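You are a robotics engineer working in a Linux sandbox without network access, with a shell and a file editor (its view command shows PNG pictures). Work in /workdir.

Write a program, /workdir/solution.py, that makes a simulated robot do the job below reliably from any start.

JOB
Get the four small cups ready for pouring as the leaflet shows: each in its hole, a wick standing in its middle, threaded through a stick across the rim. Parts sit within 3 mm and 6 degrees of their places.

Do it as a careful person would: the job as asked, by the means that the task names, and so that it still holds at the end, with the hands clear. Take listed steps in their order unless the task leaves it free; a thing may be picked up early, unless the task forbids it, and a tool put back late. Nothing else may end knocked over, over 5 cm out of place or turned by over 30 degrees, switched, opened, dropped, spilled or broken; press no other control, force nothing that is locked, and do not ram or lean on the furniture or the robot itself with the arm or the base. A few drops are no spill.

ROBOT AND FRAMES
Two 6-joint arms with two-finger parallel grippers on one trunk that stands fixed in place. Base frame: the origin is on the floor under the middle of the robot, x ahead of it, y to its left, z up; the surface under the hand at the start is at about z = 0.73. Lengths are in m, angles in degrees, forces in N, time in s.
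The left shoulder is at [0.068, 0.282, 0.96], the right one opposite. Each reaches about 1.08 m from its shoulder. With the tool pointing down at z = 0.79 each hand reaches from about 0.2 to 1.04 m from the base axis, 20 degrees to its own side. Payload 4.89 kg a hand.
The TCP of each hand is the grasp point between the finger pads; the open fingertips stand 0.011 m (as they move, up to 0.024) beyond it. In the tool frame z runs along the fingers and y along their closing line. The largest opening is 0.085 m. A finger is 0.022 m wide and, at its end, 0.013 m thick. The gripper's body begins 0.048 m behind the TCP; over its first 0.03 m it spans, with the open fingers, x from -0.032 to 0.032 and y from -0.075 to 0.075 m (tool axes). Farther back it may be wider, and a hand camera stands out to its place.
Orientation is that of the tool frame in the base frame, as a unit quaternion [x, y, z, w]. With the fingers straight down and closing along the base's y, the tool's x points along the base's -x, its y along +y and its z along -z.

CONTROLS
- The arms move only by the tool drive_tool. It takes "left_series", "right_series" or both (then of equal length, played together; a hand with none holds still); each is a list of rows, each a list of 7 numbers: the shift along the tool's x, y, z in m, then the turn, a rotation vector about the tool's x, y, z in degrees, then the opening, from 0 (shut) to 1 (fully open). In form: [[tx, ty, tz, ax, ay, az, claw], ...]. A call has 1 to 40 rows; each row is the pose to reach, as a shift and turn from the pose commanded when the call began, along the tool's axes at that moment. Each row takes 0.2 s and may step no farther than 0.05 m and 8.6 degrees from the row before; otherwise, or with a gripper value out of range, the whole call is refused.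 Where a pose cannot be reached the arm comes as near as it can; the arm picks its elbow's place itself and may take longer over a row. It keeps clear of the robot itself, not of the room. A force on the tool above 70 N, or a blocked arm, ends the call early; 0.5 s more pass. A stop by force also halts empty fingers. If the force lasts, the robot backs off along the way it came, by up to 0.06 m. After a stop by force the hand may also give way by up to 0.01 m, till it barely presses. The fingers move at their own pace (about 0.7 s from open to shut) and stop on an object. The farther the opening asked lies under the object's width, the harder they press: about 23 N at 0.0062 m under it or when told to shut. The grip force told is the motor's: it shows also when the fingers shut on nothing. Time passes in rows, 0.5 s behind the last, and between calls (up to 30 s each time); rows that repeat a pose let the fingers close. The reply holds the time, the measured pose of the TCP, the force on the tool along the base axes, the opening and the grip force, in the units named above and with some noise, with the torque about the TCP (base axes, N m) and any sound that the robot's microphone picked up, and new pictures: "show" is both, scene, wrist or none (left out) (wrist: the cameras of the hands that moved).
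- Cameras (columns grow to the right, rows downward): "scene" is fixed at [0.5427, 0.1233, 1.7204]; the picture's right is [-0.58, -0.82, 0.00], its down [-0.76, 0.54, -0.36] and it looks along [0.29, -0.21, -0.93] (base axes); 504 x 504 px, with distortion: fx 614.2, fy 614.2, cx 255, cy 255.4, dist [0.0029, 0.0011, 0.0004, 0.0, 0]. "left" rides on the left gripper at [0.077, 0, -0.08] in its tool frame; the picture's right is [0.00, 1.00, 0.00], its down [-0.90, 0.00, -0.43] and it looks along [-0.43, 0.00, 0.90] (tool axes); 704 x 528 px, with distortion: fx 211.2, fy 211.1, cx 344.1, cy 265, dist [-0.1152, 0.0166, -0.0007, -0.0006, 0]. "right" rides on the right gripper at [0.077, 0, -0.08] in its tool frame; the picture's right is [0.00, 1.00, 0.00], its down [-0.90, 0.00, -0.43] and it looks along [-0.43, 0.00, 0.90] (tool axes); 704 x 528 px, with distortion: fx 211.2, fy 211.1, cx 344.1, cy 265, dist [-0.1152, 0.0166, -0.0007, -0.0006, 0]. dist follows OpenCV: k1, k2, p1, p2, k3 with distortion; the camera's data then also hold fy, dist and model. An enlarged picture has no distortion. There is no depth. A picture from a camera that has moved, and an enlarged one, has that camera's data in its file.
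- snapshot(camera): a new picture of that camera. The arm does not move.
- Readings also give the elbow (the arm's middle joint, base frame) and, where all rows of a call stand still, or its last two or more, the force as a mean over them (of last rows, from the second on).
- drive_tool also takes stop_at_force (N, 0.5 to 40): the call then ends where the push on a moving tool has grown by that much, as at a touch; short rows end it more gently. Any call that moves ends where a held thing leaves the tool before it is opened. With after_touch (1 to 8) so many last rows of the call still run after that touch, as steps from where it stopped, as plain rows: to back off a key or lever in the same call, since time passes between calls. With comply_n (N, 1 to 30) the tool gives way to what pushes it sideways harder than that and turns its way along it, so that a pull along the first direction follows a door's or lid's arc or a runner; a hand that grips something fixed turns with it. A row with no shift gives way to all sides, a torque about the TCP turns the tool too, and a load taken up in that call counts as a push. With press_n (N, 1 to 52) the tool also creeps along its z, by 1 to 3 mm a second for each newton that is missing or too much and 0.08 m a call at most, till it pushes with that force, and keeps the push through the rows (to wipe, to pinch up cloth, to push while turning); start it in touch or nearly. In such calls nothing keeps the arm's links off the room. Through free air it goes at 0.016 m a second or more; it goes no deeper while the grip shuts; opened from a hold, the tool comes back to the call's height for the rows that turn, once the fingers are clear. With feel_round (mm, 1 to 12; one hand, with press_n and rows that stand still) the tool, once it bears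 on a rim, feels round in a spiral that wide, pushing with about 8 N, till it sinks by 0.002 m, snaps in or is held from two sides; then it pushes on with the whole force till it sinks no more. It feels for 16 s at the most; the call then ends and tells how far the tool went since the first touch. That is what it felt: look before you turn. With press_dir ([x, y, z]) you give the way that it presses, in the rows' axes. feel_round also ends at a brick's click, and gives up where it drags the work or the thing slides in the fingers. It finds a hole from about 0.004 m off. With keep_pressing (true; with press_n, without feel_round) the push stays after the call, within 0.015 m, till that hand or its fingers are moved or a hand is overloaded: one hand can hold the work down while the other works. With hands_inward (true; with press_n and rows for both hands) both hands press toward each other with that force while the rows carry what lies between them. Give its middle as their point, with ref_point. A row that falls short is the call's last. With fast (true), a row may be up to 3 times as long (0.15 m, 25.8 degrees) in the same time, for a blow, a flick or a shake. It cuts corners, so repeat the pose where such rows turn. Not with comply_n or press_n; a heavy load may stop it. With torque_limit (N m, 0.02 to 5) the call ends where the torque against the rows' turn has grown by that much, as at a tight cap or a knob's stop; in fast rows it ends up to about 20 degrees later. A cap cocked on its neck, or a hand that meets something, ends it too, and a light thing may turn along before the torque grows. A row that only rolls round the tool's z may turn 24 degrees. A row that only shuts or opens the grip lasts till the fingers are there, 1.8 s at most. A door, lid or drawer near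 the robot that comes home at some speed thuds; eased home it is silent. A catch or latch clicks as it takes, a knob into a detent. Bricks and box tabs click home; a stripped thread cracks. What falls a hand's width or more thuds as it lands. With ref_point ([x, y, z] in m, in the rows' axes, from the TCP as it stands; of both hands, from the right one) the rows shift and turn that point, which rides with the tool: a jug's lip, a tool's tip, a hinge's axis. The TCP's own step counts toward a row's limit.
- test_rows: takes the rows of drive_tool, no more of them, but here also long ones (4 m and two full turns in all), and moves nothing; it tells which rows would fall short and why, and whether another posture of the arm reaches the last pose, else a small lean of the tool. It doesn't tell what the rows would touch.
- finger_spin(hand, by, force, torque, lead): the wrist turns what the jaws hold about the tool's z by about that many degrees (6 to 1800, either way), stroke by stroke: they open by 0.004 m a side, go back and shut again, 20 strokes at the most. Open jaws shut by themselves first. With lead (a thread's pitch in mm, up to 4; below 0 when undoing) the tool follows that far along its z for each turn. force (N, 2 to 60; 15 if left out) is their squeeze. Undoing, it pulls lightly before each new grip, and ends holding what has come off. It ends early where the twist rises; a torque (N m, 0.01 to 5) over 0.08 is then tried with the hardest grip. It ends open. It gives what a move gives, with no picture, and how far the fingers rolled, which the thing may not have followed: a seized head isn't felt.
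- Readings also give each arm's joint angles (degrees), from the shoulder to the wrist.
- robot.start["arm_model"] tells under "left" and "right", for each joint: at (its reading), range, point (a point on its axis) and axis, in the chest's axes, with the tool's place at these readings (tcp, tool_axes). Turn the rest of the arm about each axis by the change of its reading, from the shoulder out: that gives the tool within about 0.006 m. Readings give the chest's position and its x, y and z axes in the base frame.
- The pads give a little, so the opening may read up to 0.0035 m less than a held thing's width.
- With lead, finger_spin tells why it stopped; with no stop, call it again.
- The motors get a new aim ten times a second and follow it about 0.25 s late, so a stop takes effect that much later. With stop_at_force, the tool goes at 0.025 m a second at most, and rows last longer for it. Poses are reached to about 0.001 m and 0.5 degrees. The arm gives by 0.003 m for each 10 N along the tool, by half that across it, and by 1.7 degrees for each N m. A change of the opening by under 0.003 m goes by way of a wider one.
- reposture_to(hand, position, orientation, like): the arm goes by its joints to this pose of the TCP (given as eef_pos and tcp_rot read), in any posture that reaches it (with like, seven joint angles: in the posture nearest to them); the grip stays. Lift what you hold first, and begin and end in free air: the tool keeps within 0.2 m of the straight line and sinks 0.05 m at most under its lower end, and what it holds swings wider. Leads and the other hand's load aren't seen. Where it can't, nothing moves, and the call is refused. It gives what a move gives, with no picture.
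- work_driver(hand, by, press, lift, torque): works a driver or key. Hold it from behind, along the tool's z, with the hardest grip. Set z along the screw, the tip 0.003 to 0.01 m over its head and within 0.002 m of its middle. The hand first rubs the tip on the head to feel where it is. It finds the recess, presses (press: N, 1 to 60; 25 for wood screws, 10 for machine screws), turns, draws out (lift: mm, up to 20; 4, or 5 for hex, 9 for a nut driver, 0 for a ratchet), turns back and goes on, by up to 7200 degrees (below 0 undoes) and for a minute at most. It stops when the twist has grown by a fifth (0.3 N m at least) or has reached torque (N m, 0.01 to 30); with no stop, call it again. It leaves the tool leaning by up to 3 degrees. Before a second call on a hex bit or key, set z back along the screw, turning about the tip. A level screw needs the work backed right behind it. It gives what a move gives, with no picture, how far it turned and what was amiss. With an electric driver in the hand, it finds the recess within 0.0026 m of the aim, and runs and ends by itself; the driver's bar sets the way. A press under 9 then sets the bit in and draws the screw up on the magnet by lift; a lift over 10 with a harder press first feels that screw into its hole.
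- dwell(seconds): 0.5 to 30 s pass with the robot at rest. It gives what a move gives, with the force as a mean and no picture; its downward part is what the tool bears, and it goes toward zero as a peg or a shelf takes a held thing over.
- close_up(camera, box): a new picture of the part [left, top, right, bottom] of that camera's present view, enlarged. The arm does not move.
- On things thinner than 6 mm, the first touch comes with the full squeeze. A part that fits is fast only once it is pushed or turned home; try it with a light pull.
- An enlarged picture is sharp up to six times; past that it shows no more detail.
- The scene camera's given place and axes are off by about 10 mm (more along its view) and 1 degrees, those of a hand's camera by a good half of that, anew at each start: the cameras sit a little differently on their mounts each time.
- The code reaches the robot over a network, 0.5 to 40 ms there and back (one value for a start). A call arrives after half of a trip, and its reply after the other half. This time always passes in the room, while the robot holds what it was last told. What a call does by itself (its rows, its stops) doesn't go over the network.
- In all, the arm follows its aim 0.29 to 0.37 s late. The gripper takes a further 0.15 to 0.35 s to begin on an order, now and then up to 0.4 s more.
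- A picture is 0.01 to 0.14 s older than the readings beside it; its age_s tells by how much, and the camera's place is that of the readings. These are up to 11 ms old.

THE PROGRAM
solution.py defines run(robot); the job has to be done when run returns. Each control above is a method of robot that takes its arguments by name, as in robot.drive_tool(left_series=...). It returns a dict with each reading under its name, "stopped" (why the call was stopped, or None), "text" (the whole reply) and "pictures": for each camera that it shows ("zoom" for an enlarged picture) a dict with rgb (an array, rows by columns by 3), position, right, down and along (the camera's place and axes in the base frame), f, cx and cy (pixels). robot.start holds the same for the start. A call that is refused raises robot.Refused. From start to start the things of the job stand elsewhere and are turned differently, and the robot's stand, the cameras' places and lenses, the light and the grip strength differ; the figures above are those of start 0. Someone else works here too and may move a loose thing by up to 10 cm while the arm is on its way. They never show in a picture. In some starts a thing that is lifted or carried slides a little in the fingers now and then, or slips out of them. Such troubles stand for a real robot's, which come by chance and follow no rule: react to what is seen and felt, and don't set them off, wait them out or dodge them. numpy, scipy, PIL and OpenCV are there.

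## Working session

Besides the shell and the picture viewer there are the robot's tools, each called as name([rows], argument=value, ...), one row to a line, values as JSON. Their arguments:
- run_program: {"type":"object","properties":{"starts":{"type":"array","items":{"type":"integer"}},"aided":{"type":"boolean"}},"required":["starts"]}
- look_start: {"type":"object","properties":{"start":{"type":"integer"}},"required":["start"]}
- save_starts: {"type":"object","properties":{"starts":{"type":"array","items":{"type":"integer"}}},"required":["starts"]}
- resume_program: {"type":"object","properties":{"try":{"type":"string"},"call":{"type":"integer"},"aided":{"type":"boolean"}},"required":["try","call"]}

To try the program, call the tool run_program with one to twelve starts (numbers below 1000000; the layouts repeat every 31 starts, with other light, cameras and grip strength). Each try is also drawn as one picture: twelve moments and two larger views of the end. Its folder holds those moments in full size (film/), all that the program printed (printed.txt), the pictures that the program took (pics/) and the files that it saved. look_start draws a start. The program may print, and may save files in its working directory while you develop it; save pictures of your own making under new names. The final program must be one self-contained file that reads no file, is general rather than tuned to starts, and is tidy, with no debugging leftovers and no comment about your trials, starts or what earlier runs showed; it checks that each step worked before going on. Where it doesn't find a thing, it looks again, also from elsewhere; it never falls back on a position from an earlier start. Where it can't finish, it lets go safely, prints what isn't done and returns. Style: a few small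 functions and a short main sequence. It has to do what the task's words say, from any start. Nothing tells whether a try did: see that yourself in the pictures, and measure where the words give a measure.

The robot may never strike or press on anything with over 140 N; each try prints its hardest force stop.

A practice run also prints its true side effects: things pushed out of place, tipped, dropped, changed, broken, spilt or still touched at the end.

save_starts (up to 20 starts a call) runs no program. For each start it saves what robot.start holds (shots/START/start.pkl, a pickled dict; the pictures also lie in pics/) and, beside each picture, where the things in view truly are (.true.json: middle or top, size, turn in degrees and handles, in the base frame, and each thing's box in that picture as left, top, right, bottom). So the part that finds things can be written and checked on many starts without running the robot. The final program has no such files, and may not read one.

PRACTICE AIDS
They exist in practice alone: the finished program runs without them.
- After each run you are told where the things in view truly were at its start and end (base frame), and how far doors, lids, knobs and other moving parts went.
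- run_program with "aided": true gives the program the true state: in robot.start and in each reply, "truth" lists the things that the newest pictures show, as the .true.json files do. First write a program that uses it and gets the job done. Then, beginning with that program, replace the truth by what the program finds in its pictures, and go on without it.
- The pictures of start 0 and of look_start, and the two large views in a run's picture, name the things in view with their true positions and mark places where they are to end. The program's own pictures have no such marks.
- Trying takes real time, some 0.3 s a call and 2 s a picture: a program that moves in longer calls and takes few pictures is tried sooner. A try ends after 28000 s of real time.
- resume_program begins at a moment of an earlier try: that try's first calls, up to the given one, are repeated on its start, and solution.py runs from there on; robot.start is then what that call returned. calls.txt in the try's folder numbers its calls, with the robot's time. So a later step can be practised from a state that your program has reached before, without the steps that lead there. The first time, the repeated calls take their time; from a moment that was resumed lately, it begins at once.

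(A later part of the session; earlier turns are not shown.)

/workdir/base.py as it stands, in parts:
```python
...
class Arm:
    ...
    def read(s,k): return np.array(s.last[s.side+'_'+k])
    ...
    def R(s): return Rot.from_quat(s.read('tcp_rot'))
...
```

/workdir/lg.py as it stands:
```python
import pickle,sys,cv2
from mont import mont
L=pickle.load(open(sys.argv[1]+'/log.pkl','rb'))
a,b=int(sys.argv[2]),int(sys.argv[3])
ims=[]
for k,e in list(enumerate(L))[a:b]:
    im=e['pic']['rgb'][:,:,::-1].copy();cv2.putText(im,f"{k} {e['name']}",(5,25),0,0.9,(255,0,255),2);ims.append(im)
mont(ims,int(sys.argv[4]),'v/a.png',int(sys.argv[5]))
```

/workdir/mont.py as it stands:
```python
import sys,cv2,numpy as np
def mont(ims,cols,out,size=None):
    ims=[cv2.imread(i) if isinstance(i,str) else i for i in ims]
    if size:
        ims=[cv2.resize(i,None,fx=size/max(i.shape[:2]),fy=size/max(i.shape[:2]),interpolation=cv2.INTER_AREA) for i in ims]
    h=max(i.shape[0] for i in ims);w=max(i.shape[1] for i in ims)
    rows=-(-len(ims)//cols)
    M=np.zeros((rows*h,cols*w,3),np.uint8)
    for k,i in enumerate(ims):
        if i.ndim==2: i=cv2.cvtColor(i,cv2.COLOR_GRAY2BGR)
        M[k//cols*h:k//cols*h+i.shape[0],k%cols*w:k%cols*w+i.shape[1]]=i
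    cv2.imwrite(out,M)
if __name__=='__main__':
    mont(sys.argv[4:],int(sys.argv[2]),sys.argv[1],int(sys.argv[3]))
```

```bash
cd /workdir; D=$(ls -d runs/* | tail -1); cut -c1-190 $D/printed.txt | sed 's/stopped in row.*/STOP/' | head -45;  python3 lg.py $D 0 24 4 480
```

```text
 r t 101.1 p [ 0.6998 -0.25    0.8813] err [-0.2  0.   1.3] [-0.1  0.1  0. ] w 0.0299 0.1 F [-0.5 -0.9  0.7]  
(0, 0, 0) 1 4 err [-0.1  0.   0. ] [  3.2  30.2   0.   91.2 121.3  90.    3.3] 102.8
(0.4, 0, 0) 1 0 err [0.4 0.6 0. ] [  3.3  30.3   0.   91.  121.2  90.    3.3] 103.7
(0.4, 0, 0) 1 0 err [ 0.1 -0.3 -1. ] [  3.2  30.4   0.   91.  121.3  90.    3.2] 104.6
(0.4, 0, 0) 1 0 err [-0.3 -0.1 -0.7] [  3.2  30.4   0.   91.  121.3  90.    3.2] 105.5
(-0.4, 0, 0) 1 0 err [ 0.  -0.1 -0.7] [  3.2  30.4   0.   91.  121.3  90.    3.2] 106.4
(-0.4, 0, 0) 1 0 err [ 0.5 -0.1 -1.8] [  3.2  30.4   0.   91.1 121.4  90.    3.2] 107.3
(-0.4, 0, 0) 1 0 err [ 0.9 -0.1 -1.8] [  3.2  30.4   0.   91.1 121.4  90.    3.2] 108.2
(-0.4, 0, 0) 1 0 err [ 0.   0.5 -1.6] [  3.3  30.3   0.   91.3 121.5  90.    3.3] 109.1
(0, 0.4, 0) 1 0 err [ 0.1  0.  -1.7] [  3.3  30.3   0.   91.3 121.5  90.    3.3] 110.0
(0, 0.4, 0) 1 0 err [ 0.1 -0.4 -1.7] [  3.3  30.3   0.   91.3 121.5  90.    3.3] 110.9
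(0, 0.4, 0) 1 0 err [ 1.  -0.1 -1.8] [  3.3  30.4   0.   91.1 121.4  90.    3.3] 111.8
(0, -0.4, 0) 1 0 err [ 1.   0.2 -1.8] [  3.3  30.4   0.   91.1 121.4  90.    3.3] 112.7
(0, -0.4, 0) 1 0 err [ 1.3 -0.5 -1.6] [  3.2  30.4   0.   91.1 121.4  90.    3.2] 113.7
(0, -0.4, 0) 1 0 err [ 1.2 -0.1 -1.7] [  3.2  30.4   0.   91.1 121.4  90.    3.2] 114.5
(0, -0.4, 0) 1 0 err [ 1.2  0.3 -1.7] [  3.2  30.4   0.   91.1 121.4  90.    3.2] 115.5
(0, 0, -2) 1 0 err [ 0.4  0.1 -1.6] [  3.2  30.5   0.   91.3 121.7  90.    3.2] 116.4
(0, 0, -2) 1 0 err [ 0.6  0.1 -1.2] [  3.2  30.6   0.   91.4 121.9  90.    3.2] 117.3
(0, 0, -2) 1 0 err [ 0.4 -0.  -1.5] [  3.2  30.7   0.   91.5 122.2  90.    3.2] 118.2
(0, 0, -2) 1 0 err [ 0.5  0.1 -1.3] [  3.2  30.9   0.   91.6 122.4  90.    3.2] 119.1
(0, 0, 0) 1 4 err [ 0.5  0.1 -1.3] [  3.2  30.9   0.   91.6 122.5  90.    3.2] 120.8
(0, 0, -20) 10 0 err [ 0.3  0.1 -1.3] [  3.2  32.3   0.   92.7 125.   90.    3.2] 123.5
(0, 0, 0) 1 4 err [ 0.3  0.1 -1.2] [  3.2  32.3   0.   92.7 124.9  90.    3.2] 125.2
(0, 0, 20) 1 0 err [ 1.   0.5 -0.7] [  3.2  30.9   0.   91.5 122.3  90.    3.2] 126.1
(0, 0, 0) 1 4 err [ 1.2  0.4 -0.6] [  3.2  30.9   0.   91.5 122.3  90.    3.2] 127.8
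(0, 0, -20) 1 0 err [ 0.5  0.1 -0.2] [  3.2  32.3   0.   92.6 124.8  90.    3.2] 128.7
(0, 0, 0) 1 4 err [ 0.4  0.1 -0.1] [  3.2  32.3   0.   92.6 124.8  90.    3.2] 130.4
real 28.253023386001587
 r t 131.7 p [ 0.6724 -0.2411  0.8083] err [ 0.4 -1.1 -0.7] [ 0.1 -0.2  0.1] w 0.0299 0.1 F [-0.1 -1.1  0.4]  
 fix r t 132.8 p [ 0.6721 -0.2399  0.8083] err [ 0.1  0.1 -0.7] [ 0.1 -0.1  0.2] w 0.0299 0.1 F [ 0.5  0.4 -0.2]  
   TRUE {'name': 'drilled craft stick', 'centre': [0.672, -0.24, 0.739], 'size': [0.1, 0.018, 0.003], 'yaw': 162.0, 'tilt': 9, 'foot_top_z': [0.73, 0.749]}
 r t 133.8 p [ 0.6724 -0.24    0.7722] err [0.4 0.  1.2] [-0.1  0.4 -0.3] w 0.0299 0.0 F [-0.2  0.4  0.5]  
 fix r t 134.9 p [ 0.6721 -0.2399  0.7712] err [0.1 0.1 0.2] [ 0.1 -0.1  0.2] w 0.0299 0.0 F [ 0.3  0.  -0.5]  
down r t 136.8 p [ 0.6717 -0.2391  0.7626] err [-0.3  0.9  2.1] [0. 0. 0.] w 0.0299 0.0 F [ 0.7 -0.8  0.8] STOP
grip r t 139.0 p [ 0.6717 -0.2387  0.763 ] err [0.  0.4 0.4] [ 0.1 -0.   0. ] w 0.0178 17.6 F [0.9 1.2 2.1]  
 r t 140.1 p [ 0.6728 -0.2412  0.8374] err [ 0.8 -1.2 -1.6] [-0.1  0.  -0. ] w 0.0178 16.9 F [-0.4 -0.2 -0.7]  
   TRUE {'name': 'drilled craft stick', 'centre': [0.674, -0.241, 0.815], 'size': [0.1, 0.018, 0.003], 'yaw': 162.0, 'tilt': 13, 'foot_top_z': [0.804, 0.825]}
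 r t 141.4 p [ 0.6773 -0.1996  0.8903] err [-2.7  0.4  0.3] [-0.1  0.  -0.1] w 0.0178 16.9 F [-0.4 -0.1  0.1]  
 r t 142.9 p [ 0.7387 -0.0716  0.8776] err [ 0.7  2.4 -2.4] [-0.1  0.  -0.1] w 0.0178 16.8 F [-0.4 -0.2 -0.2]  
 fix r t 144.1 p [ 0.7387 -0.075   0.8811] err [ 0.7 -1.   1.1] [-0.1  0.  -0.2] w 0.0178 17.7 F [ 0.3 -0.5 -0.3]  
   TRUE {'name': 'drilled craft stick', 'centre': [0.739, -0.075, 0.858], 'size': [0.1, 0.018, 0.003], 'yaw': 180.0, 'tilt': 13, 'foot_top_z': [0.848, 0.869]}
 r t 145.0 p [ 0.738  -0.0437  0.8727] err [0.  0.3 0.7] [-0.1  0.  -0. ] w 0.0178 17.4 F [ 0.2  0.9 -0.4]  
 fix r t 146.1 p [ 0.7381 -0.0444  0.8727] err [ 0.1 -0.4  0.7] [0. 0. 0.] w 0.0178 17.3 F [-0.7  0.4  0. ]  
   TRUE {'name': 'drilled craft stick', 'centre': [0.739, -0.044, 0.85], 'size': [0.1, 0.018, 0.003], 'yaw': 180.0, 'tilt': 13, 'foot_top_z': [0.839, 0.861]}
thread r t 148.7 p [ 0.7379 -0.0443  0.8547] err [-0.1 -0.3 -0.3] [0. 0. 0.] w 0.0178 17.5 F [0.7 0.7 0.5]  
```

View /workdir/v/a.png

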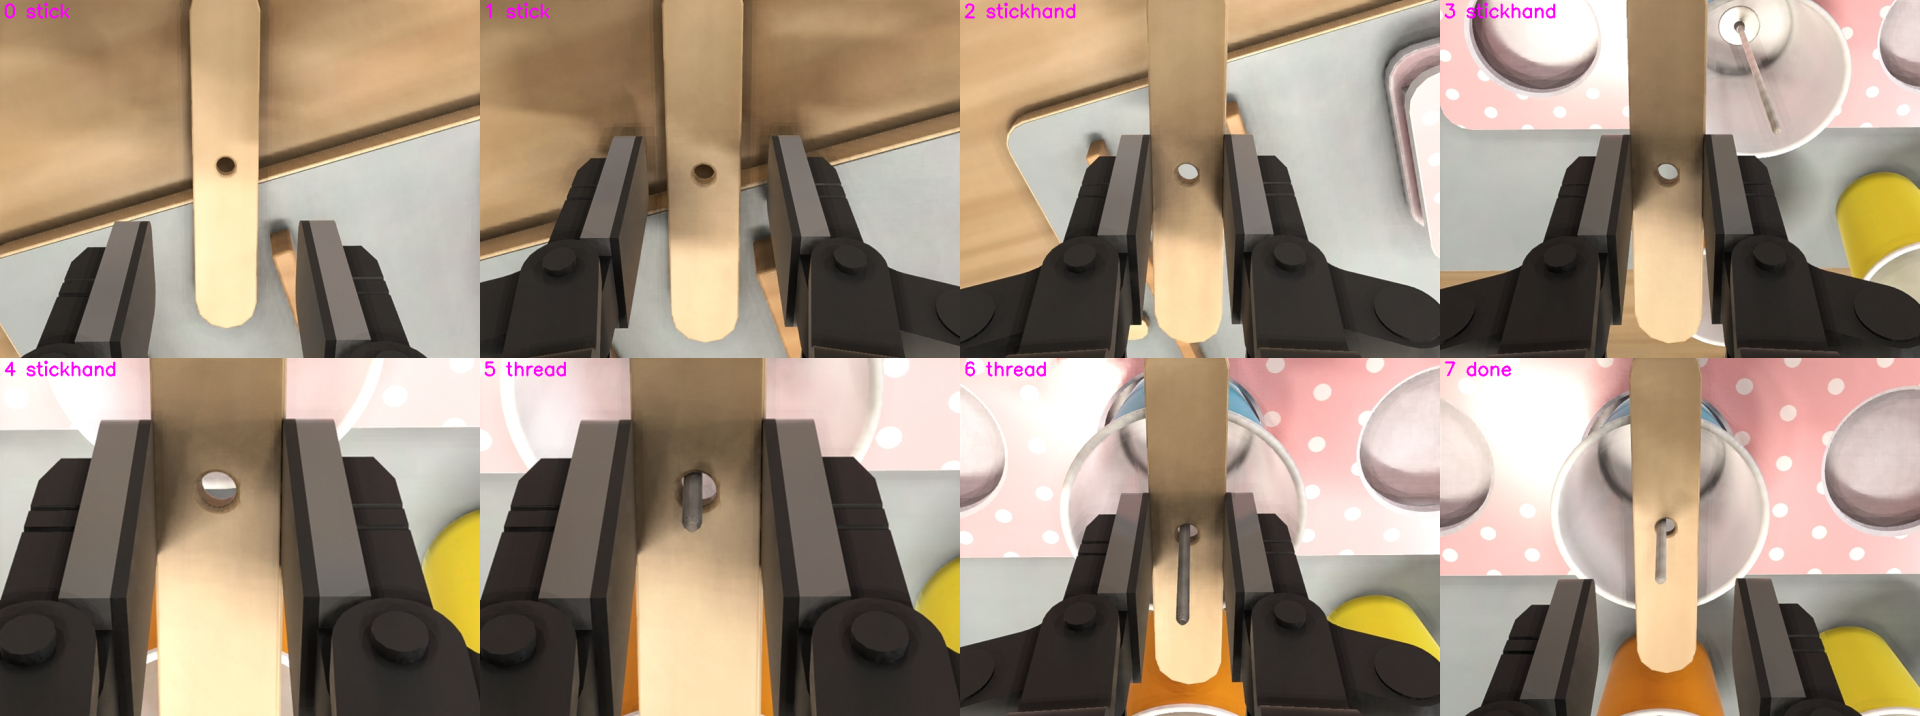

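```bash
cd /workdir; python3 lg.py runs/005_start22 0 12 4 440; python3 -c "
import pickle,numpy as np
from scipy.spatial.transform import Rotation as Rot
np.set_printoptions(precision=5,suppress=True,linewidth=150)
L=pickle.load(open('runs/005_start22/log.pkl','rb'))
for e in L[:14]:
    p=e['pic'];s=e['side'];R=Rot.from_quat(e['reads'][s+'_tcp_rot']);C=Rot.from_matrix(np.c_[p['right'],p['down'],p['along']])
    print(s,p['f'],p['cx'],p['cy'],p['rgb'].shape,R.inv().apply(p['position']-np.array(e['reads'][s+'_eef_pos'])),(R.inv()*C).as_euler('ZXY',degrees=True))
for e in L:
    for t in e['truth']:
        if 'leaf' in t['name']: print(t)
import glob,json
for i in range(40):
    d=pickle.load(open(f'shots/{i}/start.pkl','rb'))['pictures']
    if i<8: print(i,[(d[c]['f'],d[c]['cx'],d[c]['cy'],d[c]['rgb'].shape,d[c].get('dist')) for c in ('left','right')])
    for f in glob.glob(f'shots/{i}/pics/*.true.json'):
        for t in json.load(open(f))['things']:
            if 'leaf' in t['name']: print(i,t)
"
```

```text
right 442.7 351.3 261.7 (525, 704, 3) [ 0.07718 -0.00029 -0.07993] [ 90.10737 -25.42608   0.11767]
right 442.7 351.3 261.7 (525, 704, 3) [ 0.07691 -0.00004 -0.07919] [ 90.06799 -25.49173   0.12776]
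right 442.7 351.3 261.7 (525, 704, 3) [ 0.07765  0.00019 -0.07967] [ 90.05468 -25.62452  -0.07544]
right 442.7 351.3 261.7 (525, 704, 3) [ 0.07656 -0.00056 -0.07967] [ 90.09691 -25.4512    0.15148]
right 442.7 351.3 261.7 (525, 704, 3) [ 0.07708  0.      -0.07962] [ 90.15885 -25.39905   0.07974]
right 442.7 351.3 261.7 (525, 704, 3) [ 0.07712  0.00002 -0.07981] [ 90.07616 -25.49239   0.03192]
left 442.7 351.3 261.7 (525, 704, 3) [ 0.07596 -0.00032 -0.08042] [ 90.18795 -25.52155   0.07804]
left 442.7 351.3 261.7 (525, 704, 3) [ 0.0762  -0.00048 -0.08086] [ 90.00328 -25.55695   0.0931 ]
left 442.7 351.3 261.7 (525, 704, 3) [ 0.07696 -0.00102 -0.08049] [ 90.0859  -25.59213   0.11104]
left 442.7 351.3 261.7 (525, 704, 3) [ 0.07603  0.00039 -0.08019] [ 90.07212 -25.42886  -0.02018]
left 442.7 351.3 261.7 (525, 704, 3) [ 0.07639 -0.00062 -0.08005] [ 90.1672  -25.41817   0.14544]
left 442.7 351.3 261.7 (525, 704, 3) [ 0.07593 -0.00005 -0.08018] [ 90.06156 -25.52661   0.01972]
right 707.6 351.9 262.0 (525, 704, 3) [ 0.0773  -0.00025 -0.0797 ] [ 90.07228 -25.4861    0.10501]
right 606.5 351.6 103.5 (525, 704, 3) [ 0.0773  -0.00018 -0.0797 ] [ 90.14092 -25.51216   0.11483]
{'name': 'cup leaflet', 'centre': [1.07, 0.003, 0.863], 'size': [0.42, 0.193, 0.265], 'yaw': -86.0, 'tilt': 0, 'foot_top_z': [0.73, 0.995]}
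{'name': 'cup leaflet', 'centre': [1.07, 0.003, 0.863], 'size': [0.42, 0.193, 0.265], 'yaw': -86.0, 'tilt': 0, 'foot_top_z': [0.73, 0.995]}
{'name': 'cup leaflet', 'centre': [1.07, 0.003, 0.863], 'size': [0.42, 0.193, 0.265], 'yaw': -86.0, 'tilt': 0, 'foot_top_z': [0.73, 0.995]}
{'name': 'cup leaflet', 'centre': [1.07, 0.003, 0.863], 'size': [0.42, 0.193, 0.265], 'yaw': -86.0, 'tilt': 0, 'foot_top_z': [0.73, 0.995]}
{'name': 'cup leaflet', 'centre': [1.07, 0.003, 0.863], 'size': [0.42, 0.193, 0.265], 'yaw': -86.0, 'tilt': 0, 'foot_top_z': [0.73, 0.995]}
{'name': 'cup leaflet', 'centre': [1.07, 0.003, 0.863], 'size': [0.42, 0.193, 0.265], 'yaw': -86.0, 'tilt': 0, 'foot_top_z': [0.73, 0.995]}
{'name': 'cup leaflet', 'centre': [1.07, 0.003, 0.863], 'size': [0.42, 0.193, 0.265], 'yaw': -86.0, 'tilt': 0, 'foot_top_z': [0.73, 0.995]}
{'name': 'cup leaflet', 'centre': [1.07, 0.003, 0.863], 'size': [0.42, 0.193, 0.265], 'yaw': -86.0, 'tilt': 0, 'foot_top_z': [0.73, 0.995]}
{'name': 'cup leaflet', 'centre': [1.07, 0.003, 0.863], 'size': [0.42, 0.193, 0.265], 'yaw': -86.0, 'tilt': 0, 'foot_top_z': [0.73, 0.995]}
{'name': 'cup leaflet', 'centre': [1.07, 0.003, 0.863], 'size': [0.42, 0.193, 0.265], 'yaw': -86.0, 'tilt': 0, 'foot_top_z': [0.73, 0.995]}
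{'name': 'cup leaflet', 'centre': [1.07, 0.003, 0.863], 'size': [0.42, 0.193, 0.265], 'yaw': -86.0, 'tilt': 0, 'foot_top_z': [0.73, 0.995]}
{'name': 'cup leaflet', 'centre': [1.07, 0.003, 0.863], 'size': [0.42, 0.193, 0.265], 'yaw': -86.0, 'tilt': 0, 'foot_top_z': [0.73, 0.995]}
{'name': 'cup leaflet', 'centre': [1.07, 0.003, 0.863], 'size': [0.42, 0.193, 0.265], 'yaw': -86.0, 'tilt': 0, 'foot_top_z': [0.73, 0.995]}
{'name': 'cup leaflet', 'centre': [1.07, 0.003, 0.863], 'size': [0.42, 0.193, 0.265], 'yaw': -86.0, 'tilt': 0, 'foot_top_z': [0.73, 0.995]}
{'name': 'cup leaflet', 'centre': [1.07, 0.003, 0.863], 'size': [0.42, 0.193, 0.265], 'yaw': -86.0, 'tilt': 0, 'foot_top_z': [0.73, 0.995]}
{'name': 'cup leaflet', 'centre': [1.07, 0.003, 0.863], 'size': [0.42, 0.193, 0.265], 'yaw': -86.0, 'tilt': 0, 'foot_top_z': [0.73, 0.995]}
{'name': 'cup leaflet', 'centre': [1.07, 0.003, 0.863], 'size': [0.42, 0.193, 0.265], 'yaw': -86.0, 'tilt': 0, 'foot_top_z': [0.73, 0.995]}
{'name': 'cup leaflet', 'centre': [1.07, 0.003, 0.863], 'size': [0.42, 0.193, 0.265], 'yaw': -86.0, 'tilt': 0, 'foot_top_z': [0.73, 0.995]}
{'name': 'cup leaflet', 'centre': [1.07, 0.003, 0.863], 'size': [0.42, 0.193, 0.265], 'yaw': -86.0, 'tilt': 0, 'foot_top_z': [0.73, 0.995]}
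{'name': 'cup leaflet', 'centre': [1.07, 0.003, 0.863], 'size': [0.42, 0.193, 0.265], 'yaw': -86.0, 'tilt': 0, 'foot_top_z': [0.73, 0.995]}
{'name': 'cup leaflet', 'centre': [1.07, 0.003, 0.863], 'size': [0.42, 0.193, 0.265], 'yaw': -86.0, 'tilt': 0, 'foot_top_z': [0.73, 0.995]}
{'name': 'cup leaflet', 'centre': [1.07, 0.003, 0.863], 'size': [0.42, 0.193, 0.265], 'yaw': -86.0, 'tilt': 0, 'foot_top_z': [0.73, 0.995]}
{'name': 'cup leaflet', 'centre': [1.07, 0.003, 0.863], 'size': [0.42, 0.193, 0.265], 'yaw': -86.0, 'tilt': 0, 'foot_top_z': [0.73, 0.995]}
0 [(211.2, 344.1, 265.0, (528, 704, 3), array([-0.1152,  0.0166, -0.0007, -0.0006,  0.    ])), (211.2, 344.1, 265.0, (528, 704, 3), array([-0.1152,  0.0166, -0.0007, -0.0006,  0.    ]))]
1 [(211.2, 344.1, 265.0, (528, 704, 3), array([-0.1152,  0.0166, -0.0007, -0.0006,  0.    ])), (211.2, 344.1, 265.0, (528, 704, 3), array([-0.1152,  0.0166, -0.0007, -0.0006,  0.    ]))]
2 [(211.2, 344.1, 265.0, (528, 704, 3), array([-0.1152,  0.0166, -0.0007, -0.0006,  0.    ])), (211.2, 344.1, 265.0, (528, 704, 3), array([-0.1152,  0.0166, -0.0007, -0.0006,  0.    ]))]
3 [(211.2, 344.1, 265.0, (528, 704, 3), array([-0.1152,  0.0166, -0.0007, -0.0006,  0.    ])), (211.2, 344.1, 265.0, (528, 704, 3), array([-0.1152,  0.0166, -0.0007, -0.0006,  0.    ]))]
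4 [(211.2, 344.1, 265.0, (528, 704, 3), array([-0.1152,  0.0166, -0.0007, -0.0006,  0.    ])), (211.2, 344.1, 265.0, (528, 704, 3), array([-0.1152,  0.0166, -0.0007, -0.0006,  0.    ]))]
5 [(211.2, 344.1, 265.0, (528, 704, 3), array([-0.1152,  0.0166, -0.0007, -0.0006,  0.    ])), (211.2, 344.1, 265.0, (528, 704, 3), array([-0.1152,  0.0166, -0.0007, -0.0006,  0.    ]))]
6 [(211.2, 344.1, 265.0, (528, 704, 3), array([-0.1152,  0.0166, -0.0007, -0.0006,  0.    ])), (211.2, 344.1, 265.0, (528, 704, 3), array([-0.1152,  0.0166, -0.0007, -0.0006,  0.    ]))]
7 [(211.2, 344.1, 265.0, (528, 704, 3), array([-0.1152,  0.0166, -0.0007, -0.0006,  0.    ])), (211.2, 344.1, 265.0, (528, 704, 3), array([-0.1152,  0.0166, -0.0007, -0.0006,  0.    ]))]
```

View /workdir/v/a.png

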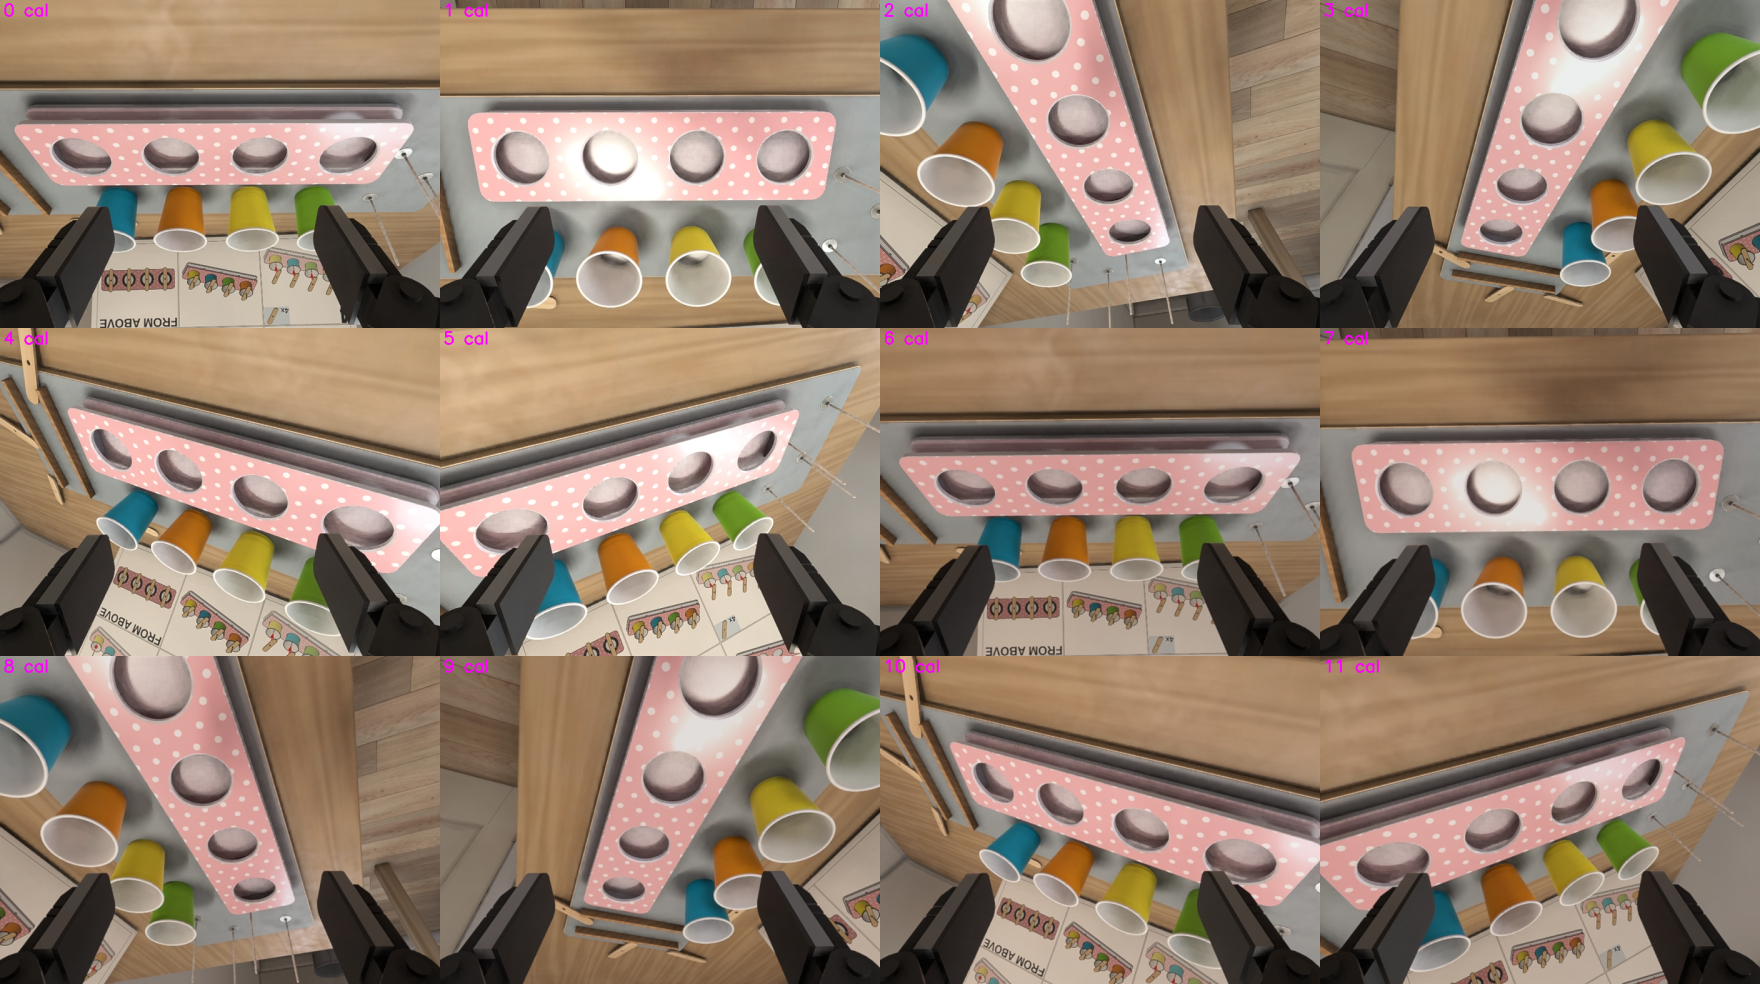

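```bash
cd /workdir; cat > t_cal.py <<'E'
import pickle,numpy as np,cv2
from scipy.spatial.transform import Rotation as Rot
from scipy.optimize import least_squares
from scipy import ndimage as ndi
np.set_printoptions(precision=5,suppress=True,linewidth=150)
for s in('left','right'):
    O=[]
    for i in range(40):
        d=pickle.load(open(f'shots/{i}/start.pkl','rb'));p=d['pictures'][s]
        R=Rot.from_quat(d[s+'_tcp_rot']);C=Rot.from_matrix(np.c_[p['right'],p['down'],p['along']])
        O.append([*R.inv().apply(p['position']-np.array(d[s+'_eef_pos']))*1000,*(R.inv()*C).as_euler('ZXY',degrees=True),p['f']])
    print(s,np.mean(O,0),np.std(O,0))
L=pickle.load(open('runs/005_start22/log.pkl','rb'))[:12]
def cam(e,d):
    p=e['pic'];C=Rot.from_matrix(np.c_[p['right'],p['down'],p['along']])
    return p['position']+C.apply(d[:3]),C*Rot.from_rotvec(d[3:6]),p['f']*(1+d[6]),np.array([p['cx'],p['cy']])
def proj(c,P):
    q=c[1].inv().apply(P-c[0]);return q[:,:2]/q[:,2:]*c[2]+c[3]
a=np.linspace(0,2*np.pi,60,endpoint=False)
def model(x):
    cx,cy,z,yaw,pitch,r=x
    P=np.vstack([np.c_[r*np.cos(a),k*pitch+r*np.sin(a),0*a] for k in(-1.5,-.5,.5,1.5)])
    N=np.vstack([np.c_[np.cos(a),np.sin(a),0*a]]*4);T=np.c_[-N[:,1],N[:,0],N[:,2]]
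    R=Rot.from_euler('z',yaw);return R.apply(P)+[cx,cy,z],R.apply(T),R.apply(N)
def edges(e,c,P,T,N,rad):
    u=proj(c,P);t=proj(c,P+1e-4*T)-u;t/=np.linalg.norm(t,axis=1)[:,None];n=np.c_[t[:,1],-t[:,0]]
    n*=np.sign(((proj(c,P+1e-4*N)-u)*n).sum(1))[:,None]
    s=np.arange(-rad,rad+.01,.25)
    im=e['pic']['rgb'].astype(np.float32);ch=cv2.GaussianBlur(im[...,0]-im[...,2]*0.9,(0,0),0.7) if MODE==0 else cv2.GaussianBlur(im[...,0],(0,0),0.7)
    q=u[:,None]+n[:,None]*s[None,:,None]
    pr=ndi.map_coordinates(ch,[q[...,1],q[...,0]],order=3,cval=np.nan,mode='nearest')
    g=np.gradient(pr,axis=1);k=g.argmax(1);ok=(g.max(1)>0.8)&(k>0)&(k<len(s)-1)&(u>3).all(1)&(u<[700,520]).all(1)
    return u+n*s[k][:,None],n,ok
for MODE in(0,1):
  for fit_f in (0,1):
    x=np.r_[0.737,-0.005,0.767,0,0.08,0.025,np.zeros(14)]
    for rad in(16,10,5,3,2,2):
        P,T,N=model(x[:6]);D=lambda x,e:x[6:13] if e['side']=='right' else x[13:20]
        obs=[edges(e,cam(e,D(x,e)),P,T,N,rad) for e in L]
        def res(x):
            P=model(x[:6])[0]
            return np.concatenate([((proj(cam(e,D(x,e)),P)-u)*n).sum(1)[ok] for e,(u,n,ok) in zip(L,obs)]+[x[[12,19]]*(1e5 if not fit_f else 0)])
        r=least_squares(res,x,loss='cauchy',f_scale=rad/6,x_scale=1e-3);x=r.x
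    print('mode',MODE,'holder',x[:6]*1000,'\n right',x[6:9]*1000,np.degrees(x[9:12]),x[12],'\n left',x[13:16]*1000,np.degrees(x[16:19]),x[19],'med',np.median(abs(r.fun)),len(r.fun))
    P=model(x[:6])[0]
    print(' per view shift px',[np.round(np.linalg.lstsq(n[ok],np.clip(((proj(cam(e,D(x,e)),P)-u)*n).sum(1)[ok],-1,1),rcond=None)[0],2).tolist() for e,(u,n,ok) in zip(L,obs)])
    if MODE==0 and not fit_f: pickle.dump(x,open('v/cal22.pkl','wb'))
E
python3 t_cal.py
```

```text
left [ 76.9175   -0.1     -80.2525   89.99873 -25.49577  -0.00174 211.2    ] [0.96148 0.61115 1.1077  0.05613 0.04436 0.05193 0.     ]
right [ 76.93815  -0.02497 -79.48916  90.00881 -25.48976   0.01887 211.2    ] [0.2887  0.28971 0.40693 0.05987 0.04338 0.05841 0.     ]
mode 0 holder [737.34407  -4.85836 766.86823   0.38729 101.02059  33.06518] 
 right [  1.57269   7.88757 -56.8506 ] [0.22553 0.63761 0.10054] 1.1092459436745132e-08 
 left [  3.81556   0.28464 -53.88661] [-0.3934  -0.31466  0.43897] -6.713943435325783e-09 med 0.2588268797791197 2304
 per view shift px [[0.06, -0.02], [0.05, 0.05], [-0.54, -0.41], [0.75, -0.11], [-0.34, 0.54], [0.2, -0.4], [0.11, -0.01], [-0.05, -0.03], [0.4, -0.16], [-0.31, 0.29], [0.55, 0.43], [-0.07, -0.64]]
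mode 0 holder [737.31305  -4.85835 766.83642   0.64327 101.59807  33.2623 ] 
 right [  1.37566   7.54067 -60.30217] [0.16193 0.67205 0.08526] 0.005421316479643083 
 left [  3.80081   0.18123 -54.75483] [-0.40471 -0.30974  0.4299 ] -0.002887981322520825 med 0.25564846429632476 2301
 per view shift px [[0.05, -0.01], [0.04, 0.05], [-0.46, -0.34], [0.69, -0.09], [-0.42, 0.53], [0.24, -0.41], [0.11, -0.01], [-0.04, -0.04], [0.42, -0.17], [-0.32, 0.26], [0.58, 0.43], [-0.11, -0.63]]
mode 1 holder [737.0997   -4.90174 765.21378  -1.00317  97.50281  30.09403] 
 right [  1.78603   8.09534 -46.16963] [0.31159 0.56053 0.1522 ] -2.1517470529909477e-08 
 left [  4.10909   0.27056 -43.36469] [-0.38429 -0.3992   0.50716] 9.092472373837147e-09 med 0.29968627614150417 2553
 per view shift px [[0.12, -0.02], [-0.05, 0.12], [-0.14, -0.14], [0.43, 0.26], [-0.31, 0.41], [0.25, -0.51], [0.07, 0.03], [-0.17, 0.1], [0.48, -0.07], [-0.48, 0.47], [0.37, 0.41], [-0.17, -0.58]]
mode 1 holder [737.06164  -4.88081 765.23265  -0.7281  100.15836  30.90538] 
 right [  1.86444   8.71873 -51.86049] [0.38818 0.56835 0.14254] -0.008559514966061643 
 left [  4.30222   0.53303 -52.5591 ] [-0.34771 -0.40587  0.49055] 0.002729200769720341 med 0.29387850298219664 2555
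 per view shift px [[0.08, -0.02], [-0.01, 0.09], [-0.18, -0.12], [0.43, 0.23], [-0.25, 0.47], [0.16, -0.51], [0.02, 0.02], [-0.15, 0.07], [0.47, -0.02], [-0.52, 0.5], [0.32, 0.34], [-0.08, -0.66]]
```

```bash
cd /workdir; cat > t_cal2.py <<'E'
exec(open('t_cal.py').read().split("for MODE in")[0].replace("for s in('left','right'):","for s in():"))
MODE=0
def model(x):
    cx,cy,z,yaw,pitch,r=x
    P=[np.c_[r*np.cos(a),k*pitch+r*np.sin(a),0*a] for k in(-1.5,-.5,.5,1.5)];N=[np.c_[np.cos(a),np.sin(a),0*a]]*4
    for s in(-1,1):
        y=np.linspace(-.15,.15,40);P.append(np.c_[0*y+s*0.043,y,0*y]);N.append(np.c_[0*y-s,0*y,0*y])
        y=np.linspace(-.028,.028,20);P.append(np.c_[y,0*y+s*0.168,0*y]);N.append(np.c_[0*y,0*y-s,0*y])
    P=np.vstack(P);N=np.vstack(N);T=np.c_[-N[:,1],N[:,0],N[:,2]]
    R=Rot.from_euler('z',yaw);return R.apply(P)+[cx,cy,z],R.apply(T),R.apply(N)
X={}
for side in('right','left'):
    E=[e for e in L if e['side']==side]
    x=np.r_[0.737,-0.005,0.767,0,0.08,0.026,np.zeros(7)]
    for rad in(16,10,5,3,2,2):
        P,T,N=model(x[:6])
        obs=[edges(e,cam(e,x[6:]),P,T,N,rad) for e in E]
        def res(x):
            P=model(x[:6])[0]
            return np.concatenate([((proj(cam(e,x[6:]),P)-u)*n).sum(1)[ok] for e,(u,n,ok) in zip(E,obs)]+[x[[12]]*1e5])
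        r=least_squares(res,x,loss='cauchy',f_scale=rad/6,x_scale=1e-3);x=r.x
    print(side,'holder',x[:6]*1000,'\n  ',x[6:9]*1000,np.degrees(x[9:12]),'med',np.median(abs(r.fun)),len(r.fun))
    P=model(x[:6])[0]
    print(' per view shift px',[np.round(np.linalg.lstsq(n[ok],np.clip(((proj(cam(e,x[6:]),P)-u)*n).sum(1)[ok],-1,1),rcond=None)[0],2).tolist() for e,(u,n,ok) in zip(E,obs)])
    X[side]=x[6:]
pickle.dump(X,open('v/cal22.pkl','wb'))
def rect(e,z,x0,x1,y0,y1,s):
    xs=np.arange(x1,x0,-s);ys=np.arange(y1,y0,-s);G=np.stack(np.meshgrid(xs,ys,[z],indexing='ij'),-1).reshape(-1,3)
    u=proj(cam(e,X[e['side']]),G).reshape(len(xs),len(ys),2).astype(np.float32)
    return cv2.remap(e['pic']['rgb'],u,None,cv2.INTER_CUBIC)[:,:,::-1]
a=rect(L[1],0.767,0.687,0.787,-0.18,0.17,0.00025)
z=cv2.imread('runs/004_start18/pics/002_zoom.png')
H=cv2.getPerspectiveTransform(np.float32([[46,242],[391,243],[383,324],[44,323]]),np.float32([[28,28],[1372,28],[1372,372],[28,372]]))
cv2.imwrite('v/a.png',np.vstack([a[:400,:1400],cv2.warpPerspective(z,H,(1400,400))]))
E
python3 t_cal2.py
```

```text
right holder [736.73395  -4.96846 766.64711  -6.31586  83.19997  27.2516 ] 
   [ 2.99933  5.62145 -1.21603] [0.12233 0.24276 0.37884] med 0.25192480410634244 1716
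 per view shift px [[0.09, -0.1], [-0.24, -0.11], [0.12, -0.0], [0.23, 0.17], [0.05, 0.23], [-0.29, -0.34]]
left holder [737.76341  -5.00813 767.36034  -4.81288  83.19954  27.24354] 
   [4.00673 1.01976 1.1915 ] [-0.32506 -0.525    0.66505] med 0.2549932881178152 1846
 per view shift px [[0.32, 0.04], [-0.17, -0.18], [0.03, -0.23], [0.11, 0.2], [0.19, 0.91], [-0.18, -0.34]]
```

View /workdir/v/a.png

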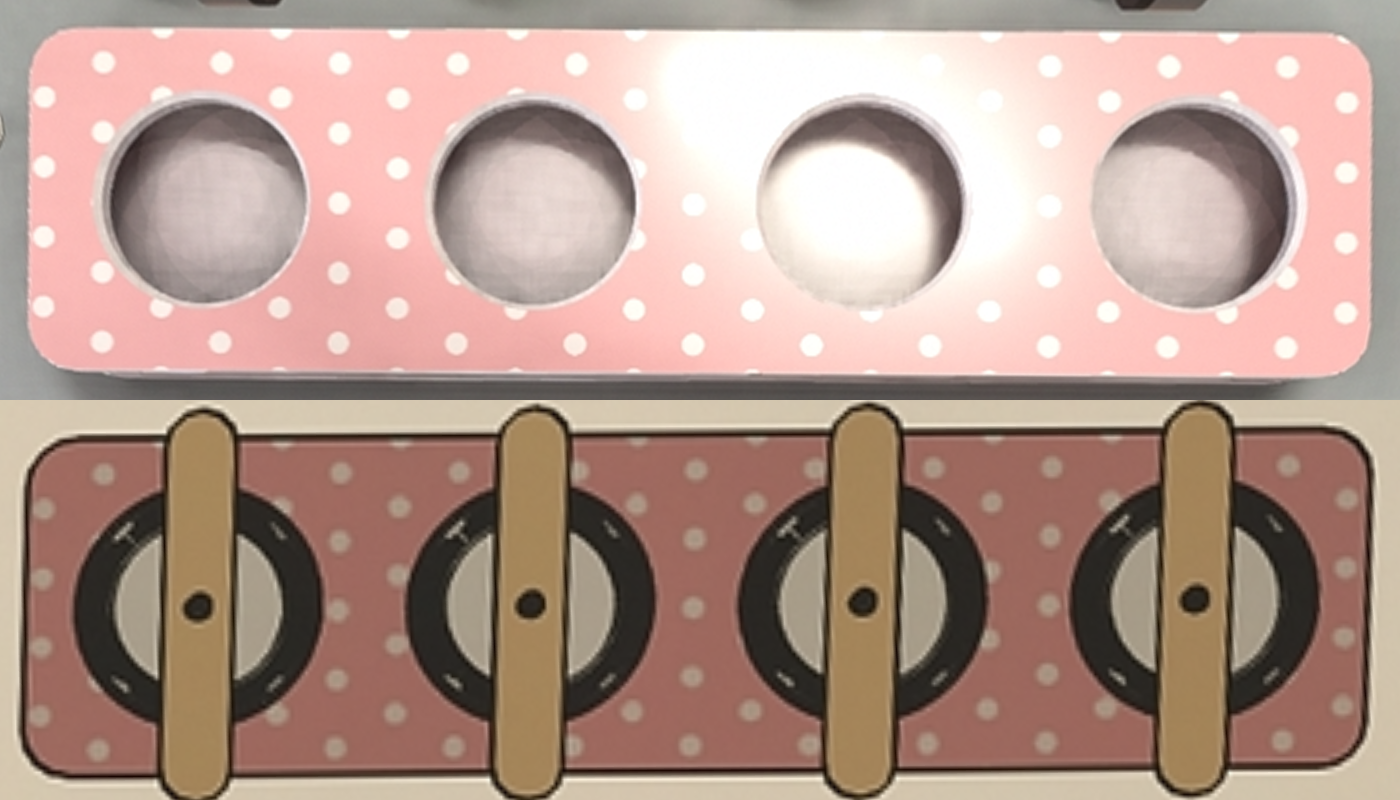

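```bash
cd /workdir; cat > t_b.py <<'E'
import pickle,numpy as np
from scipy.spatial.transform import Rotation as Rot
np.set_printoptions(precision=2,suppress=True,linewidth=170)
M=Rot.from_euler('ZXY',[90,-25.5,0],degrees=True)
def b(p,pos,q):
    C=Rot.from_matrix(np.c_[p['right'],p['down'],p['along']]);R=C*M.inv()
    return (p['position']-R.apply([0.077,0,-0.08])-np.array(pos))*1000,(R*Rot.from_quat(q).inv()).as_rotvec(degrees=True)
L=pickle.load(open('runs/005_start22/log.pkl','rb'))+pickle.load(open('runs/006_start22/log.pkl','rb'))
for s in('right','left'):
  for e in L:
    if e['side']==s: print(s,e['name'],e['reads'][s+'_eef_pos'],*b(e['pic'],e['reads'][s+'_eef_pos'],e['reads'][s+'_tcp_rot']))
for i in [0,1,2,3,4,5,6,22,31,32,33]:
    d=pickle.load(open(f'shots/{i}/start.pkl','rb'))
    print(i,*[b(d['pictures'][s],d[s+'_eef_pos'],d[s+'_tcp_rot'])[0] for s in('right','left')])
E
python3 t_b.py
```

```text
right cal [0.6418, -0.0052, 0.8915] [-0.19 -0.21 -0.27] [ 0.12  0.07 -0.01]
right cal [0.729, -0.0029, 0.9257] [-0.07  0.1  -0.82] [ 0.11  0.01 -0.03]
right cal [0.7114, -0.0754, 0.9065] [-0.12 -0.4  -0.28] [ 0.1  -0.08 -0.1 ]
right cal [0.7121, 0.0639, 0.9057] [-0.23 -0.58 -0.29] [ 0.09 -0.12  0.  ]
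right cal [0.6526, 0.0507, 0.8874] [-0.02 -0.29 -0.48] [ 0.11  0.05 -0.13]
right cal [0.6504, -0.0612, 0.8884] [-0.05  0.08 -0.22] [ 0.05  0.03 -0.04]
right cup [0.8452, -0.1294, 0.8601] [-0.32 -0.16 -0.32] [ 0.09  0.01 -0.03]
right cuphand [0.8444, -0.1298, 0.848] [-0.29 -0.16 -0.28] [ 0.1  -0.01 -0.09]
right cuphand [0.7375, -0.0448, 0.8498] [-0.33  0.11 -0.42] [ 0.11  0.02 -0.12]
right cuphand [0.7382, -0.0462, 0.8089] [-0.16 -0.19 -0.45] [ 0.1   0.04 -0.11]
right cupdone [0.7357, -0.0439, 0.8697] [-0.07 -0.36 -0.07] [ 0.12 -0.02 -0.11]
right stick [0.6721, -0.2399, 0.8083] [-0.32 -0.18 -0.5 ] [ 0.07 -0.   -0.03]
right stick [0.6717, -0.2391, 0.7626] [-0.45 -0.18 -0.72] [ 0.08  0.01 -0.04]
right stickhand [0.6728, -0.2412, 0.8374] [-0.16  0.09 -0.12] [ 0.07  0.02 -0.05]
right stickhand [0.7387, -0.075, 0.8811] [-0.41 -0.01 -0.31] [0.1  0.01 0.01]
right stickhand [0.7381, -0.0444, 0.8727] [-0.1  0.2 -0.3] [0.1  0.   0.02]
right thread [0.7379, -0.0443, 0.8547] [-0.09 -0.12 -0.49] [ 0.1  -0.01  0.01]
right thread [0.7382, -0.0447, 0.833] [-0.53 -0.09 -0.63] [ 0.12  0.02 -0.1 ]
right done [0.7375, -0.0441, 0.8808] [-0.39 -0.09 -0.38] [ 0.09  0.02 -0.1 ]
left cal [0.6409, -0.0057, 0.8921] [ 0.79 -0.43  0.85] [ 0.13 -0.02 -0.11]
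left cal [0.7288, -0.004, 0.9249] [ 1.02 -0.31  0.77] [ 0.09 -0.06  0.02]
left cal [0.7122, -0.0752, 0.9063] [ 0.88 -0.31  0.64] [ 0.12  0.07 -0.01]
left cal [0.7124, 0.0639, 0.9074] [ 0.52 -0.68  0.31] [ 0.07  0.02 -0.08]
left cal [0.6509, 0.0521, 0.8877] [ 0.48 -0.48  0.35] [ 0.16  0.05 -0.08]
left cal [0.6518, -0.0607, 0.8866] [ 0.97 -0.33  0.48] [ 0.03 -0.01 -0.05]
left wick [0.72, 0.2461, 0.8796] [ 0.92 -0.43  0.41] [ 0.13 -0.   -0.03]
left wickhand [0.7196, 0.245, 0.8346] [ 0.62 -0.33  0.41] [ 0.14  0.   -0.03]
left wickhand [0.7196, 0.2455, 0.918] [ 0.79 -0.23  0.38] [ 0.14  0.02 -0.04]
left wickhand [0.7367, -0.044, 0.9205] [ 0.94 -0.63  0.43] [ 0.12 -0.01 -0.01]
left wickin [0.7373, -0.0436, 0.8475] [ 0.96 -0.48  0.34] [ 0.1   0.09 -0.03]
left wickdone [0.7373, -0.0461, 0.8803] [ 0.78 -0.16  0.77] [ 0.1   0.07 -0.02]
0 [-0.38 -0.2  -0.28] [ 0.56 -0.71  0.45]
1 [ 0.39  0.23 -0.31] [-0.27  0.61  0.83]
2 [-0.01 -0.13 -0.21] [0.95 0.31 0.65]
3 [-0.1   0.43 -0.6 ] [-0.89  0.35  0.52]
4 [-0.35  0.31 -0.25] [-0.51 -0.5   0.39]
5 [ 0.39  0.34 -0.11] [-0.53  0.84  0.17]
6 [ 0.5   0.03 -0.4 ] [-0.03  0.87  0.77]
22 [-0.09 -0.23 -0.49] [ 0.61 -0.35  0.61]
31 [-0.3  -0.5  -0.59] [1.1  0.06 0.81]
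32 [ 0.51  0.64 -0.69] [-1.1  0.   0.4]
33 [ 0.47 -0.17 -1.34] [-1.3   0.82 -0.51]
```

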